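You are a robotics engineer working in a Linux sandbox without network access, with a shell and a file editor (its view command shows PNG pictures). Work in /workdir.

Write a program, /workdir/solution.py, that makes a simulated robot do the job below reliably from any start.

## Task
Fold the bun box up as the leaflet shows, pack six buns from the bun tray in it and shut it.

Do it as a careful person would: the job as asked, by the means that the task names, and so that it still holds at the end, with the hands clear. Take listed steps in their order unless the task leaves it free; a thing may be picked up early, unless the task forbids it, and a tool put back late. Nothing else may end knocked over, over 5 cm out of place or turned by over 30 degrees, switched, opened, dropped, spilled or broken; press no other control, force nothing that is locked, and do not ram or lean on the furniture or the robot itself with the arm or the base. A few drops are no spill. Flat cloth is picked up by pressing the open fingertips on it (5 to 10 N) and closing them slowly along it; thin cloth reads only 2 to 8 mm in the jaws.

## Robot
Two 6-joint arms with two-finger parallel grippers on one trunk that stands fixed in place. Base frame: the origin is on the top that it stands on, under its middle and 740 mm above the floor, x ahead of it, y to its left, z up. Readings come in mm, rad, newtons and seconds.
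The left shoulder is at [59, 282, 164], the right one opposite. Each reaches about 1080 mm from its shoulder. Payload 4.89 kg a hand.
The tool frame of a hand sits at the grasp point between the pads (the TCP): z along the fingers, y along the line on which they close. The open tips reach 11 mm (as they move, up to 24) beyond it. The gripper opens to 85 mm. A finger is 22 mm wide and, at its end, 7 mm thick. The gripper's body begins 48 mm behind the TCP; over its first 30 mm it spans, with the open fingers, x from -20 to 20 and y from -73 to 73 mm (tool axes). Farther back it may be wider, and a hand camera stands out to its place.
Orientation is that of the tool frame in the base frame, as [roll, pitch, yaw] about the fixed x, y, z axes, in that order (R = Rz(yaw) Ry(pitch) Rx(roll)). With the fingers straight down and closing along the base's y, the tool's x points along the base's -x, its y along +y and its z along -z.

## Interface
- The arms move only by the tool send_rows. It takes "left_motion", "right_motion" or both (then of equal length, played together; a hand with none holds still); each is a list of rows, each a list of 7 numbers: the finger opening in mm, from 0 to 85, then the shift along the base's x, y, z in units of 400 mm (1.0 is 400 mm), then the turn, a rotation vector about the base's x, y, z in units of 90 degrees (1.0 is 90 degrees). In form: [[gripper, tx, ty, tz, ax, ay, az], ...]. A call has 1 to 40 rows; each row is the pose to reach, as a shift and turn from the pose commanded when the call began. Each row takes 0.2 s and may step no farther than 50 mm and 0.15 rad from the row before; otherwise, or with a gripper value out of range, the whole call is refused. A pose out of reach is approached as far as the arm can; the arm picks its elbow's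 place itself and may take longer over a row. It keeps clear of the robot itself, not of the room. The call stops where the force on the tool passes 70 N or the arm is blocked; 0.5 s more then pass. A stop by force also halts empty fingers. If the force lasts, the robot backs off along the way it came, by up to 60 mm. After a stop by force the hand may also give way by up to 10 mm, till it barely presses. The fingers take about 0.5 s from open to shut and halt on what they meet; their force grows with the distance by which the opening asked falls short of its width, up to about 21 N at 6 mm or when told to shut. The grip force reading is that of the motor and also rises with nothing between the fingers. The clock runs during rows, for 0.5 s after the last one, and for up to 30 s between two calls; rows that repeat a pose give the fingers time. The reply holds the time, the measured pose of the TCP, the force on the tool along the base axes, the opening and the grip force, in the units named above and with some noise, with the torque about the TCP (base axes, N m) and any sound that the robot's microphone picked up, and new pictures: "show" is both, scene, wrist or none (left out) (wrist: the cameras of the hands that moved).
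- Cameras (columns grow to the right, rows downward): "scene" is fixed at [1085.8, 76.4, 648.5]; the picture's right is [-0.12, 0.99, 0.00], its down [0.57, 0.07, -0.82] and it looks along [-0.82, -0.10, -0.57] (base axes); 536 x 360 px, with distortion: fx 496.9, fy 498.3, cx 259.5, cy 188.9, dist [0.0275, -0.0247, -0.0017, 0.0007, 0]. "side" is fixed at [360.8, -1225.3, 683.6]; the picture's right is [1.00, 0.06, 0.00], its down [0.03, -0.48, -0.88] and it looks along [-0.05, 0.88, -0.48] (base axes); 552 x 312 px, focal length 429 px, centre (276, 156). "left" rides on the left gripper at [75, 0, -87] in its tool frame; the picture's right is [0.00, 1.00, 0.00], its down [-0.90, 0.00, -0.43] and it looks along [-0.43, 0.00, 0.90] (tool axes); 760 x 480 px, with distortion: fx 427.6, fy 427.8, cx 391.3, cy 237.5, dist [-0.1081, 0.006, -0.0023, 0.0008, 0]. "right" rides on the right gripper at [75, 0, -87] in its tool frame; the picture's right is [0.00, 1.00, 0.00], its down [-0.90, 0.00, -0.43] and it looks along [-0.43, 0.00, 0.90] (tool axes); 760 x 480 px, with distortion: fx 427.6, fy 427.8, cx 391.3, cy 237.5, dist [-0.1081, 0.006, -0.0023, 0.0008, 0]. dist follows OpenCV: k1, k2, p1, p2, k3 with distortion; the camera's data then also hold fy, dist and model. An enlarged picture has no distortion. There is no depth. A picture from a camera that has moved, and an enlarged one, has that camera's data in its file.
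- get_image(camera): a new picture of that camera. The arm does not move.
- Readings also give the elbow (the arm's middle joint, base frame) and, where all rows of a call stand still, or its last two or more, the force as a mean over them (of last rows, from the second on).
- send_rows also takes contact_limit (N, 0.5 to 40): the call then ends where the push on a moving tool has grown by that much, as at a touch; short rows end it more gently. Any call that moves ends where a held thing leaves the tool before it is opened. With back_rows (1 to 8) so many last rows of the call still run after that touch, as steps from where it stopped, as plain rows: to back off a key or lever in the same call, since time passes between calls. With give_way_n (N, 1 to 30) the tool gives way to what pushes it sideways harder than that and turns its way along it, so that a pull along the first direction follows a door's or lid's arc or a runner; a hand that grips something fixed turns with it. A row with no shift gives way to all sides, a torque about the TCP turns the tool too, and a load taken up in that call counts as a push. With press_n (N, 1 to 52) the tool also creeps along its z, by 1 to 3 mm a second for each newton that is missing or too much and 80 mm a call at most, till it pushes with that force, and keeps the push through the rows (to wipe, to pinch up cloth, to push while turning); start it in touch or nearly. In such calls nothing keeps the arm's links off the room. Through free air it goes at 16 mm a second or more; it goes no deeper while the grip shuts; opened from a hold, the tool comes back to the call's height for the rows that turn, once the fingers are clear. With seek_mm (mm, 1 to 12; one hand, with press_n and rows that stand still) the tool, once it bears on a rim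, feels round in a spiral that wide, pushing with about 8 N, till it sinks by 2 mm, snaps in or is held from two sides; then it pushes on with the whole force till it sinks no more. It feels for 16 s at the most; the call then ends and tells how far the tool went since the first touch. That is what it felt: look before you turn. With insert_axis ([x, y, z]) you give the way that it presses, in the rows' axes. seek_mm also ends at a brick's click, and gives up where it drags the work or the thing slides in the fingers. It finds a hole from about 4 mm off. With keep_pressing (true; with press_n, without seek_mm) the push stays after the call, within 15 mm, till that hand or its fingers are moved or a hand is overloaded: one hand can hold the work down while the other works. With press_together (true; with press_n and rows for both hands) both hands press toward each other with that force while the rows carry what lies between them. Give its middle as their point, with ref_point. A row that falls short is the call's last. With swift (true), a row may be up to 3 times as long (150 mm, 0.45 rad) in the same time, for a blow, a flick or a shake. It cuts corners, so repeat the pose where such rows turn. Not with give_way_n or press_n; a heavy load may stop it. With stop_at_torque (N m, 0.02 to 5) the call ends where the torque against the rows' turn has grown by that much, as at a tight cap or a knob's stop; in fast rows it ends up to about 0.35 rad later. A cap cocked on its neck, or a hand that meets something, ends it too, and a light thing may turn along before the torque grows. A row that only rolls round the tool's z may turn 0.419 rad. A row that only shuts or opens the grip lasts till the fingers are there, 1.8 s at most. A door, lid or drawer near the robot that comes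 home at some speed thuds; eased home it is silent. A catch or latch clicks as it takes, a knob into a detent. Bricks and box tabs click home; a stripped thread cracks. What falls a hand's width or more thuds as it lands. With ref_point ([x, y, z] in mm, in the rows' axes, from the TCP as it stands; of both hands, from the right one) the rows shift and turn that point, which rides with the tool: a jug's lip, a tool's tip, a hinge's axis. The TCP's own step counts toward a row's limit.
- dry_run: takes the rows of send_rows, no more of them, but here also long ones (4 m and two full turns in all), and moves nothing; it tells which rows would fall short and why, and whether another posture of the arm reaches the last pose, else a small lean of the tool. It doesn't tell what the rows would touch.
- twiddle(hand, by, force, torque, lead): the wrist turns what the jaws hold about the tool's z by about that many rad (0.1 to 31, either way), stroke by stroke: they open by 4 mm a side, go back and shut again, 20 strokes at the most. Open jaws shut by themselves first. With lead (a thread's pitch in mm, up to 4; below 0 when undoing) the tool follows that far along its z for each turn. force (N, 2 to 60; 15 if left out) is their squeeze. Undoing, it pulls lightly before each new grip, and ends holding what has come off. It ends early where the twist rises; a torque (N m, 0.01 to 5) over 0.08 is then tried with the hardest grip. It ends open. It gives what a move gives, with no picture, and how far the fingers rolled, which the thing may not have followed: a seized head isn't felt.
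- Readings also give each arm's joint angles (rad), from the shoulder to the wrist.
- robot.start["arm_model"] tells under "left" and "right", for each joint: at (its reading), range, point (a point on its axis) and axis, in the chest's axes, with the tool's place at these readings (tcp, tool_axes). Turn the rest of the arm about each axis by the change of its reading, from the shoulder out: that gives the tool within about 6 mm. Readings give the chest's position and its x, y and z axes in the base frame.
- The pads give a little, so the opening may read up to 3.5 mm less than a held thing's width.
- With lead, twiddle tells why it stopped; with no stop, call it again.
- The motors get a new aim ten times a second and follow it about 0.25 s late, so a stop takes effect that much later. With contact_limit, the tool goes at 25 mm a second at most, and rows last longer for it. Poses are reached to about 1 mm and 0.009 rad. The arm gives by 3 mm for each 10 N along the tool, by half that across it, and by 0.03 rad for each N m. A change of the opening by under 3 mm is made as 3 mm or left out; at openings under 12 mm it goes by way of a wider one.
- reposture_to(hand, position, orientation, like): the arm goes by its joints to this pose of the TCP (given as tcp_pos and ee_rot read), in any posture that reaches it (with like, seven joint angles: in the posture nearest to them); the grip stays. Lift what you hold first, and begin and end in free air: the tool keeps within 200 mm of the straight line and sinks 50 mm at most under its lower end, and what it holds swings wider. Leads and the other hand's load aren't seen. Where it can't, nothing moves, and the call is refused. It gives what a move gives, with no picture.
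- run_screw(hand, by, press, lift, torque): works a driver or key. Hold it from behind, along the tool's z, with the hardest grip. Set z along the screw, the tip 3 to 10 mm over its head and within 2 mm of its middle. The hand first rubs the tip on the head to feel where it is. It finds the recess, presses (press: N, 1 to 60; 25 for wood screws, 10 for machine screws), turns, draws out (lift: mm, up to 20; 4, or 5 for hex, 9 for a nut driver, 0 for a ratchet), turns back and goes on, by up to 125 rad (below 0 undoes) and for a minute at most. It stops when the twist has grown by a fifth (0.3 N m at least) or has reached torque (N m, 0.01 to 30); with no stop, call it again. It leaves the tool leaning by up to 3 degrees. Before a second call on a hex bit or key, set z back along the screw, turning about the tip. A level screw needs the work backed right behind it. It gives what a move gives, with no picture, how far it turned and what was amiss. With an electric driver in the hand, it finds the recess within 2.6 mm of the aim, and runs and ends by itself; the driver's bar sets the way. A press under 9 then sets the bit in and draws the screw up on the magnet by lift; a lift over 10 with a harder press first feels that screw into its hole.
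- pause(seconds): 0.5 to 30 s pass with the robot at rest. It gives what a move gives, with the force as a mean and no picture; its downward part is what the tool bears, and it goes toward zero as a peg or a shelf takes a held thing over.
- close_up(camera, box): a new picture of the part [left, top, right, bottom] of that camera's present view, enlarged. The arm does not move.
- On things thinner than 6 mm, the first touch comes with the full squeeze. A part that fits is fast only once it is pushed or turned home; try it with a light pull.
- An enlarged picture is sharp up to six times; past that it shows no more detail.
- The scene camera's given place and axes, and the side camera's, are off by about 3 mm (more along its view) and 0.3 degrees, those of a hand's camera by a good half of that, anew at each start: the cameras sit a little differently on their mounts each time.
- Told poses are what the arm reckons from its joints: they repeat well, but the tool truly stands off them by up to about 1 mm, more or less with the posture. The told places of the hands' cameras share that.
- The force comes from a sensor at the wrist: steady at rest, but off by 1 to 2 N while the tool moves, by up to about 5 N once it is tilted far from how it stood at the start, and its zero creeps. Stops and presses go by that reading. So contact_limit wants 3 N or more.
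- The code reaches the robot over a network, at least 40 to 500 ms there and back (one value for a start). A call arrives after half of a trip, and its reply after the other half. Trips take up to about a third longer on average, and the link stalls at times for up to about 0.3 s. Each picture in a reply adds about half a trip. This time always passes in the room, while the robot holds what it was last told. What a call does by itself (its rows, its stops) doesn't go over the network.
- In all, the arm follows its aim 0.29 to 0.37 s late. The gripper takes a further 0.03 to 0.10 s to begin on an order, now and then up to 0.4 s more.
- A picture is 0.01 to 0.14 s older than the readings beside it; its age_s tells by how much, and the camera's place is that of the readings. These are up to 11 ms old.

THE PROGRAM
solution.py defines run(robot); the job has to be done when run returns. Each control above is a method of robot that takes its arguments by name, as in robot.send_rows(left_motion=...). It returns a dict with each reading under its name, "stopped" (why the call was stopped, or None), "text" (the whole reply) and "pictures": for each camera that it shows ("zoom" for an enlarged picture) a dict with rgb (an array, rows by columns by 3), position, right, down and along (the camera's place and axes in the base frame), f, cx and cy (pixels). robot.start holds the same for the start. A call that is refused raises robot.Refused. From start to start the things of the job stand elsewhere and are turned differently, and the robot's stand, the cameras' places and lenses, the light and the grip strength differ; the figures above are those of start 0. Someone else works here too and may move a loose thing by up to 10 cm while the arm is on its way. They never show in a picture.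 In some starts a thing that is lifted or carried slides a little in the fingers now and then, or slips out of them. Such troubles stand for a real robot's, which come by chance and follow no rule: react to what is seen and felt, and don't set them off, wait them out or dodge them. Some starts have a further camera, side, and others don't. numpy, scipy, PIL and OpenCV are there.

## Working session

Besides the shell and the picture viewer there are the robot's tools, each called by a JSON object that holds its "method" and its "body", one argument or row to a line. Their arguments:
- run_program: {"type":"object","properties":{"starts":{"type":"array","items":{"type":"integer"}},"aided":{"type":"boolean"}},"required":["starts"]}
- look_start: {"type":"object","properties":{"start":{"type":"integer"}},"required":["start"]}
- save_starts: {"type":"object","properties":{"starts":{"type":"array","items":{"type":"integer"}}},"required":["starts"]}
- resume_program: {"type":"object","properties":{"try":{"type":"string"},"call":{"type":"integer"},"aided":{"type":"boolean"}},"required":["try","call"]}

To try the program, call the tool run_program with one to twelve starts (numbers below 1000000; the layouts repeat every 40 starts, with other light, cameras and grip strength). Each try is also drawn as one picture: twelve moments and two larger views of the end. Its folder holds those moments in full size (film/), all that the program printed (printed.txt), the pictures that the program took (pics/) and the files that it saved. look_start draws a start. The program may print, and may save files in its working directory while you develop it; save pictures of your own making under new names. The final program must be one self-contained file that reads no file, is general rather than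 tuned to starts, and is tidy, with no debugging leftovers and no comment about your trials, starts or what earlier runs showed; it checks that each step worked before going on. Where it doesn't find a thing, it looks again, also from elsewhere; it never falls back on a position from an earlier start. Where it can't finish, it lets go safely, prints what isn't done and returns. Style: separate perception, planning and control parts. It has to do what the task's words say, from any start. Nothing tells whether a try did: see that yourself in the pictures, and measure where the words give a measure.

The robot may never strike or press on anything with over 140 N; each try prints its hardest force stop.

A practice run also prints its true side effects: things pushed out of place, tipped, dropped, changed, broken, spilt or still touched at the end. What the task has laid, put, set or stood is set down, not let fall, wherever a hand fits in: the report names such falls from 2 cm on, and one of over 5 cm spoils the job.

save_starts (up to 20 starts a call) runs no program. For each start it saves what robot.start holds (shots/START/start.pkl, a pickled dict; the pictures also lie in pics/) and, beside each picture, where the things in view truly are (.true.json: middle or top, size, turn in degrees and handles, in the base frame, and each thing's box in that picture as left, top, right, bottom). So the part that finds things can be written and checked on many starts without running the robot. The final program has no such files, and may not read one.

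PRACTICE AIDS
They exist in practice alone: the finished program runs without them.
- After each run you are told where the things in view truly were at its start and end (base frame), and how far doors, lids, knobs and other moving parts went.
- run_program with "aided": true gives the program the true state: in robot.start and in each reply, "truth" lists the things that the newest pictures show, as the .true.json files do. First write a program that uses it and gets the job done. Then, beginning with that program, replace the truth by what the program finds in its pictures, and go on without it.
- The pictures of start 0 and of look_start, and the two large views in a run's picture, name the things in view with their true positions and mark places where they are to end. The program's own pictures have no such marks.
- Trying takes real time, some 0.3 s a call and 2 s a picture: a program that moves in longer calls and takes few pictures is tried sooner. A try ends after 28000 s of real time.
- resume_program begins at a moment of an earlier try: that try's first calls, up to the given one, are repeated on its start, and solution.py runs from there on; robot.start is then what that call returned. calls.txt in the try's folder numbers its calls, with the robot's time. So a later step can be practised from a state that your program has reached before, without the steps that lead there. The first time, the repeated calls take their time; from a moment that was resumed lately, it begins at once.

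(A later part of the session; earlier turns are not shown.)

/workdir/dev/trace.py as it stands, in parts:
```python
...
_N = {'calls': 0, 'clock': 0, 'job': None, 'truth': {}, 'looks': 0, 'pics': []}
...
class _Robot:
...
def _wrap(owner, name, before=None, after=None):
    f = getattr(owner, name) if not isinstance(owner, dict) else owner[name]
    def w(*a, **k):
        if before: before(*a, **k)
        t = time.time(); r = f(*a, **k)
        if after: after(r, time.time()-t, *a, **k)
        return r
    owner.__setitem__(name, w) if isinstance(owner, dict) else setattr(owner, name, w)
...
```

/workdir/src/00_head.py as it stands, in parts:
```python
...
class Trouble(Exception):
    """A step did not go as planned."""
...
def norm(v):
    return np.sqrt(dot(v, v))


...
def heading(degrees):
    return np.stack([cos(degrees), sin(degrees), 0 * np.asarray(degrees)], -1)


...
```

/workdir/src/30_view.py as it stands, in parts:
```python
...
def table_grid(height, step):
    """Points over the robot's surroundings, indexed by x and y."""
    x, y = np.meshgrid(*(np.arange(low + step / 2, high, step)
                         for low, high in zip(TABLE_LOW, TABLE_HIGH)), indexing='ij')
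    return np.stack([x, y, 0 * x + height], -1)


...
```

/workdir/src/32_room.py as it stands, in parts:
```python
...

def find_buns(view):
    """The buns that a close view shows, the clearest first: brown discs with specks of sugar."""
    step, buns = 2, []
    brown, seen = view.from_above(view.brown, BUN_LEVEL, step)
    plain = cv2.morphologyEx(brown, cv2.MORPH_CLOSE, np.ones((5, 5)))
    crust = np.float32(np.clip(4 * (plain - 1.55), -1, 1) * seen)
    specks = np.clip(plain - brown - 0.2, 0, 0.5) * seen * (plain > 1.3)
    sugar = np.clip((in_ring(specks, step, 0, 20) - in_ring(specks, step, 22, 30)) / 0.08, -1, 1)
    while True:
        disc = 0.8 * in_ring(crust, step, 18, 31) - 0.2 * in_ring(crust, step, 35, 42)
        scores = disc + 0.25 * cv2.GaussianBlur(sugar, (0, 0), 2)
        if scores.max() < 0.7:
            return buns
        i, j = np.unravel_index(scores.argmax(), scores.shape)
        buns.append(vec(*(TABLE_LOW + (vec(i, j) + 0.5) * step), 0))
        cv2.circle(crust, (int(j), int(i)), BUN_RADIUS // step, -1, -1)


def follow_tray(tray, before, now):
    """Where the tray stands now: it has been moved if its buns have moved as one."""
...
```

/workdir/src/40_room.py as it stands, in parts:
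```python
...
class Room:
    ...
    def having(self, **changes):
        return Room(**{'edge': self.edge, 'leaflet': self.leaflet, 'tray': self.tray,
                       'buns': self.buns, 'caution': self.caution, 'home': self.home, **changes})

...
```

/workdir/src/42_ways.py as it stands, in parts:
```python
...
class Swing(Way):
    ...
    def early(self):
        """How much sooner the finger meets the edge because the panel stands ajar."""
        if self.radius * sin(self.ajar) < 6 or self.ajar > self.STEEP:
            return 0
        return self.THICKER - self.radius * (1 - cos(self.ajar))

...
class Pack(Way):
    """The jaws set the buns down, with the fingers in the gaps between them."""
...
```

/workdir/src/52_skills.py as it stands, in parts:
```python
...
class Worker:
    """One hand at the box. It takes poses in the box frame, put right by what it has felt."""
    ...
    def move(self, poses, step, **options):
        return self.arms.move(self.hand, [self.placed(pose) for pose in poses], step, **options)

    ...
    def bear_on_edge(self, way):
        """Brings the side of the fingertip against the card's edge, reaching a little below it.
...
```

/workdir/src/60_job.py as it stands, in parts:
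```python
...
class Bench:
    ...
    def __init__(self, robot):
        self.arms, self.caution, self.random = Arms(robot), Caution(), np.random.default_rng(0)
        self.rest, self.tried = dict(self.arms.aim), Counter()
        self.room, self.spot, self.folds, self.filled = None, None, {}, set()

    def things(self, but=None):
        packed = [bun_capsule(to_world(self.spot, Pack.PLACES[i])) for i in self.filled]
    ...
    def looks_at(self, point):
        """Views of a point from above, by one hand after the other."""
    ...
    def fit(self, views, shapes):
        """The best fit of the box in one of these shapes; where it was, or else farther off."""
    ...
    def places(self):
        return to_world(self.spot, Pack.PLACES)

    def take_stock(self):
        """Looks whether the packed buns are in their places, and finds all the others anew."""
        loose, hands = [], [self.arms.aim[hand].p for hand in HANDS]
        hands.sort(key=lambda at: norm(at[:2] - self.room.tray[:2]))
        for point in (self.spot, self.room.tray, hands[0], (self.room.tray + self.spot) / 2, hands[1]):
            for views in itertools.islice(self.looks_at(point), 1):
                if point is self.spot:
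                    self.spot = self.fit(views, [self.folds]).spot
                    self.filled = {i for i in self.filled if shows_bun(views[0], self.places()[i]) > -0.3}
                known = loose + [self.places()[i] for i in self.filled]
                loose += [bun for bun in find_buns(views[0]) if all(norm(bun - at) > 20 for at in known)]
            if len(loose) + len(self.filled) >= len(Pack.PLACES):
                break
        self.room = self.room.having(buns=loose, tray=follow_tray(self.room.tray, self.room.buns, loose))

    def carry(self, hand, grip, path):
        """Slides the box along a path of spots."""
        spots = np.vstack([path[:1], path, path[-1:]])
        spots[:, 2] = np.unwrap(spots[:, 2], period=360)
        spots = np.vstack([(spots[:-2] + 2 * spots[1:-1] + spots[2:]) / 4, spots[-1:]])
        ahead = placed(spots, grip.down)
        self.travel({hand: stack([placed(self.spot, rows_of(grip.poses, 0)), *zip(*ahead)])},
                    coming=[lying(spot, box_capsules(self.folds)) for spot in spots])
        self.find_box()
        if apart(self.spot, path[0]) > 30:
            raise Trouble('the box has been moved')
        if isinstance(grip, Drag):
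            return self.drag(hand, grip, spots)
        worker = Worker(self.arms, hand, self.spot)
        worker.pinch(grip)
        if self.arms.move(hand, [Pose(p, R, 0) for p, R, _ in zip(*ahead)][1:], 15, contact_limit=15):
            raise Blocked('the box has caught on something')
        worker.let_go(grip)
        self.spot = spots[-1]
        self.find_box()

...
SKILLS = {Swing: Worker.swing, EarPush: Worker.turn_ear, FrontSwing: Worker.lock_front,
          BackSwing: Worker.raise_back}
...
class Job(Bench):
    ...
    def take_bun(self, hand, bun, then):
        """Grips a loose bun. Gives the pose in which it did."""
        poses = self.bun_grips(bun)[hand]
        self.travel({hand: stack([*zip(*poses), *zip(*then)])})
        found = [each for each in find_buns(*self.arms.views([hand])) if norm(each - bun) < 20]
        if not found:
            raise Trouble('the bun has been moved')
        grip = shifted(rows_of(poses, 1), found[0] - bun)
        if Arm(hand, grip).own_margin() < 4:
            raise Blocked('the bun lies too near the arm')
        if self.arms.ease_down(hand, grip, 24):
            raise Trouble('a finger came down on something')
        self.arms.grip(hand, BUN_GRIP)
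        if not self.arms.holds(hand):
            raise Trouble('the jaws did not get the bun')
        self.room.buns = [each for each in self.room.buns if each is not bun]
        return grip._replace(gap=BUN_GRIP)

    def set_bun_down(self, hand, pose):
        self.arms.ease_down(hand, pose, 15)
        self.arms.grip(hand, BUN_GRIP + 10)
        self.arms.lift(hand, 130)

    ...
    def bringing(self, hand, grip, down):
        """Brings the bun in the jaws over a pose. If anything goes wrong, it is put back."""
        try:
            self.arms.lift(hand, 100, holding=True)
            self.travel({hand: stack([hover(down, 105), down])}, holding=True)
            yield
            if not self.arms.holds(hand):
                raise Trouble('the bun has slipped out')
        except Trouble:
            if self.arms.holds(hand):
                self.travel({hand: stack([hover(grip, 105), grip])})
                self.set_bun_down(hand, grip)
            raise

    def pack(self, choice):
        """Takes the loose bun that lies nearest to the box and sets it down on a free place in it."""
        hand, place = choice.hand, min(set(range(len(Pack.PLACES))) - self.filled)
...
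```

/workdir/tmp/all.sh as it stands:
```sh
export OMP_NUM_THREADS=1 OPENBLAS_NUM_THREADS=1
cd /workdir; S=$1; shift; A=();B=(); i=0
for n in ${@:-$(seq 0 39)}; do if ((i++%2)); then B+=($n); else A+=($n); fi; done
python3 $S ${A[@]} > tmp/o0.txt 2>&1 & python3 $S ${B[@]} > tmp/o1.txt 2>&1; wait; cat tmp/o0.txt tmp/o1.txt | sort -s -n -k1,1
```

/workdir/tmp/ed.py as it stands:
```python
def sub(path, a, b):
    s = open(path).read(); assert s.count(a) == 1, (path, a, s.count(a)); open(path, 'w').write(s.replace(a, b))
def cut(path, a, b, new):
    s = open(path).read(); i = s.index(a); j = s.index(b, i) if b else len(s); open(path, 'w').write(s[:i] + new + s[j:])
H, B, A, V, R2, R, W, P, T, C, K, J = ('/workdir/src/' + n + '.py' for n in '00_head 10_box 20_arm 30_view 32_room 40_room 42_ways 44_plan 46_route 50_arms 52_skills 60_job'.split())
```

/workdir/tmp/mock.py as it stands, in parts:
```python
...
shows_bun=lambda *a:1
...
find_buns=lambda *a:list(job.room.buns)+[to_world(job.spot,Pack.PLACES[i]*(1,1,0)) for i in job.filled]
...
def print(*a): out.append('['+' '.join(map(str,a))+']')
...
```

```bash
cd /workdir/tmp && python3 - <<'E'
from ed import *
sub(R2,'''def find_buns(view):
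    """The buns that a close view shows, the clearest first: brown discs with specks of sugar."""
    step, buns = 2, []
''','''def find_buns(view, likely=()):
    """The buns that a close view shows, the clearest first: brown discs with specks of sugar.

    Near the `likely` places a fainter one counts too, as it may have fallen on its face.
    """
    step, buns = 2, []
    near = np.any([norm((table_grid(0, step) - place)[..., :2]) < 130 for place in likely], 0)
''')
sub(R2,'''        scores = disc + 0.25 * cv2.GaussianBlur(sugar, (0, 0), 2)
''','''        scores = disc + 0.25 * cv2.GaussianBlur(sugar, (0, 0), 2) + 0.16 * near
''')
cut(J,'''    def take_stock(self):''','''    def carry(self, hand, grip, path):''','''    def take_stock(self):
        """Looks whether the packed buns are in their places, and finds all the others anew."""
        loose, last = [], [self.room.tray, *self.spills][-1]
        search = [*self.spills[::-1], *(last + 170 * heading(self.random.uniform(0, 90) + np.arange(0, 360, 90)))]
        for count, point in enumerate([self.spot, self.room.tray, *search]):
            for views in itertools.islice(self.looks_at(point), 1):
                if count == 0:
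                    self.spot = self.fit(views, [self.folds]).spot
                    self.filled = {i for i in self.filled if shows_bun(views[0], self.places()[i]) > -0.3}
                known = loose + [self.places()[i] for i in self.filled]
                loose += [bun for bun in find_buns(views[0], [point] * (count > 1))
                          if all(norm(bun - at) > 25 for at in known)]
            if len(loose) + len(self.filled) >= len(Pack.PLACES):
                break
        self.room = self.room.having(buns=loose, tray=follow_tray(self.room.tray, self.room.buns, loose))

''')
sub(J,'''        self.room, self.spot, self.folds, self.filled = None, None, {}, set()
''','''        self.room, self.spot, self.folds, self.filled = None, None, {}, set()
        self.spills = []  # where the hands were when a bun slipped out
''')
sub(J,'''find_buns(*self.arms.views([hand]))''','''find_buns(*self.arms.views([hand]), [bun])''')
sub(J,'''                self.set_bun_down(hand, grip)
            raise
''','''                self.set_bun_down(hand, grip)
            else:
                self.spills.append(self.arms.aim[hand].p)
            raise
''')
E
sed -n '/def take_stock/,/def carry/p' ../src/60_job.py; cat ed.py; sed -n 1,60p mock.py
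```

```text
    def take_stock(self):
        """Looks whether the packed buns are in their places, and finds all the others anew."""
        loose, last = [], [self.room.tray, *self.spills][-1]
        search = [*self.spills[::-1], *(last + 170 * heading(self.random.uniform(0, 90) + np.arange(0, 360, 90)))]
        for count, point in enumerate([self.spot, self.room.tray, *search]):
            for views in itertools.islice(self.looks_at(point), 1):
                if count == 0:
                    self.spot = self.fit(views, [self.folds]).spot
                    self.filled = {i for i in self.filled if shows_bun(views[0], self.places()[i]) > -0.3}
                known = loose + [self.places()[i] for i in self.filled]
                loose += [bun for bun in find_buns(views[0], [point] * (count > 1))
                          if all(norm(bun - at) > 25 for at in known)]
            if len(loose) + len(self.filled) >= len(Pack.PLACES):
                break
        self.room = self.room.having(buns=loose, tray=follow_tray(self.room.tray, self.room.buns, loose))

    def carry(self, hand, grip, path):
def sub(path, a, b):
    s = open(path).read(); assert s.count(a) == 1, (path, a, s.count(a)); open(path, 'w').write(s.replace(a, b))
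def cut(path, a, b, new):
    s = open(path).read(); i = s.index(a); j = s.index(b, i) if b else len(s); open(path, 'w').write(s[:i] + new + s[j:])
H, B, A, V, R2, R, W, P, T, C, K, J = ('/workdir/src/' + n + '.py' for n in '00_head 10_box 20_arm 30_view 32_room 40_room 42_ways 44_plan 46_route 50_arms 52_skills 60_job'.split())
import sys,glob,pickle,time,traceback
for f in sorted(glob.glob('/workdir/src/*.py')): exec(compile(open(f).read(),f,'exec'),globals())
np.set_printoptions(precision=0,suppress=True,linewidth=200)
W=pickle.load(open('/workdir/tmp/worlds.pkl','rb'))
class Mock:
    class Refused(Exception): pass
    def __init__(s,n):
        s.r=dict(pickle.load(open(f'/workdir/shots/{n}/start.pkl','rb')));s.start=dict(s.r);s.rows=0;s.calls=0;s.worst=[];s.job=None
    def pose(s,h): return Pose(vec(*s.r[h+'_tcp_pos']),Rotation.from_euler('xyz',s.r[h+'_ee_rot']).as_matrix(),max(0,s.r[h+'_finger_gap']))
    def send_rows(s,**k):
        h='left' if 'left_motion' in k else 'right';M=np.array(k[h+'_motion']);p=s.pose(h);s.rows+=len(M);s.calls+=1
        assert len(M)<=40
        P=Pose(p.p+M[:,1:4]*400,Rotation.from_rotvec(M[:,4:]*np.pi/2).as_matrix()@p.R,M[:,0])
        a=Arm(h,P);o=Caution().between(a.body,Arm(other(h),s.pose(other(h))).body).min()+8
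        m=s.job.room.arm_margin(a,capsules(((0,0,-99),(0,0,-99),1))).min()
        if min(o,m)<-3: s.worst.append(f"{'/'.join([f.name for f in traceback.extract_stack()[:-1] if f.name not in ('call','move','fly')][-2:])}:{h[0]}:{o:.0f},{m:.0f}")
        s.r={**s.r,h+'_tcp_pos':P.p[-1],h+'_ee_rot':Rotation.from_matrix(P.R[-1]).as_euler('xyz'),h+'_finger_gap':M[-1,0],'text':'heard: click','stopped':None}
        return s.r
    def pause(s,seconds): s.rows+=seconds*5;return s.r
def survey(j):
    j.spot=vec(*w['box']);j.room=Room(w['edge'],w['leaflet'],w['tray'],list(to_world(w['tray'],TRAY_PLACES)),j.caution);j.arms.robot.job=j
Job.survey=survey
Job.find_box=lambda j,*a,**k:([],Fit(j.spot,a[0] if a else j.folds,1,1))
Job.find_leaflet=lambda j:j.go_to_rest()
shows_bun=lambda *a:1
Job.fit=lambda j,*a:Fit(j.spot,j.folds,1,1)
shows_rather=lambda *a:1
find_buns=lambda *a:list(job.room.buns)+[to_world(job.spot,Pack.PLACES[i]*(1,1,0)) for i in job.filled]
Arms.views=lambda *a:[None]
Arms.holds=lambda *a:True
Worker.bear_on_edge=lambda w,way:w.lower(way.start)
Worker.snap_in=lambda w,way:setattr(w.arms,'heard','click')
Mock.dry_run=lambda s,**k:{'text':''}
Arms.force=lambda *a:np.zeros(3)
Arms.press=lambda *a,**k:None
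_g=Arms.grip
Arms.grip=lambda a,h,g:max(_g(a,h,g),3)
_sl=Job.slide_leaflet
def sl(j,goal): out.append(f'L{norm(goal[:2]-j.room.leaflet[:2]):.0f}');_sl(j,goal)
Job.slide_leaflet=sl
MOST_TRIES=3
def short(n): return ''.join(w[0] for w in n.split())+(n[-3] if 'wing' in n else n[1] if ' ' not in n else '')
_c=Job.carry
def carry(j,hand,grip,path): out.append(f">{hand[0]}{'t' if grip.lean else ''}({path[-1][0]:.0f},{path[-1][1]:.0f},{wrap(path[-1][2]):.0f})");_c(j,hand,grip,path)
Job.carry=carry
_r=Job.get_ready
def ready(j):
    c=_r(j);out.append(f"{short(c.step.name)}{c.hand[0].upper()}");return c
Job.get_ready=ready
_h=Job.hand_over
Job.hand_over=lambda j:(out.append('H'+str([(b.round(),list(j.bun_grips(b))) for b in j.room.buns])),_h(j))[1]
_pr=plan_route;_pt=plan_travel;SP={}
def plan_route(*a):
    r=_pr(*a);SP[id(r[0])]=r[1];return r
def plan_travel(*a):
    t=time.time();r=_pt(*a);m=min([SP[id(x[1])] for x in r],default=15)
    if m<10 or time.time()-t>8: out.append(f'~{m:.0f}/{time.time()-t:.0f}s')
    return r
_m=Job.make_plan
Job.make_plan=lambda j:(out.append('P'),_m(j))[1]
```

```bash
cd /workdir && cat > dev/inject.py <<'E'

# ======== development: break off first swings, to practise the retries
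_SEEN = set()
def _faulty(skill, front):
    def run_(w, way):
        key = tuple(np.round(way.out)) + (round(way.radius),)
        rnd = np.random.default_rng([int(abs(_N['job'].rest['left'].p[0]) * 10), int(abs(_N['job'].rest['right'].p[1]) * 10), *[k + 5 for k in map(int, key)]])
        if key in _SEEN or not (front or rnd.random() < 0.25): return skill(w, way)
        _SEEN.add(key)
        A = rnd.uniform(10, 30) if front else rnd.choice([18, 30, 45, 70])
        print('INJECT', key, A)
        w.bear_on_edge(way)
        at = way.raised if front else (lambda a: way.at(a, way.radius - 3 - min(a, 30) / 30))
        w.move([at(a) for a in np.linspace(0, A, 10)] + [at(A)], 6)
        w.move([way.at(0.7 * A, way.radius + 22)], 6)
        raise Trouble('injected')
    return run_
SKILLS[Swing], SKILLS[FrontSwing] = _faulty(Worker.swing, False), _faulty(Worker.lock_front, True)
_wrap(Worker, 'bear_on_edge', lambda w, way: way.ajar and print('AJAR', round(way.ajar, 1), round(way.early(), 1)))
E
time bash tmp/all.sh tmp/mock.py 36 10 30 34 2>&1 | cut -c1-400
```

```text
10 P rwL >r(68,-151,23) lwR rfeL >l(43,-201,13) lbeR rbeL >l(-107,-201,-32) lfeR >r(-107,-201,-42) frR flL >r(-32,-226,-72) lwiL rwiR >r(168,-176,-102) baR buL buL buL buL buL >l(193,-101,-117) buR liR | 244 calls 830s sim, 59s cpu ['hover_over/travel:l:-4,18']
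30 P rwL >r(181,-109,38) lwR rfeR rbeL >l(256,-59,53) lbeL >l(306,-59,68) lfeR frL lwiR >l(381,-134,68) rwiL flL >l(381,-134,83) baR >l(356,-109,78) buR buR buR buR buR buR >l(331,-84,63) liL | 237 calls 744s sim, 44s cpu ['hover_over/travel:l:-4,40']
34 P L80 P rwL >l(51,-154,20) lwR >l(1,-204,20) lbeR >l(76,-204,15) rbeL rfeL >l(-99,-179,-25) lfeR >l(-99,-179,-45) frR flL >r(-24,-229,-45) rwiR >r(-24,-229,-75) lwiL >r(-149,-279,75) baR >r(-224,-254,75) buR buR buR buR buR buR >r(-249,-229,-60) liR L80 | 282 calls 942s sim, 70s cpu ['leave/lift:l:-5,42']
36 P rwL lwR rfeL lfeR rbeL >l(312,-34,97) lbeR frL lwiR >l(362,-34,102) rwiL >l(362,-59,107) flR baR >l(337,-59,102) buL buL buR buR buR buR >l(287,-59,92) liL | 224 calls 719s sim, 36s cpu []
real	2m10.374s
user	3m28.488s
sys	0m0.576s
```

```bash
cd /workdir && cat src/*.py dev/trace.py dev/inject.py > solution.py && python3 -m py_compile solution.py && rm -rf tmp/src_bak_066 && cp -r src tmp/src_bak_066
```

```text
(no output)
```

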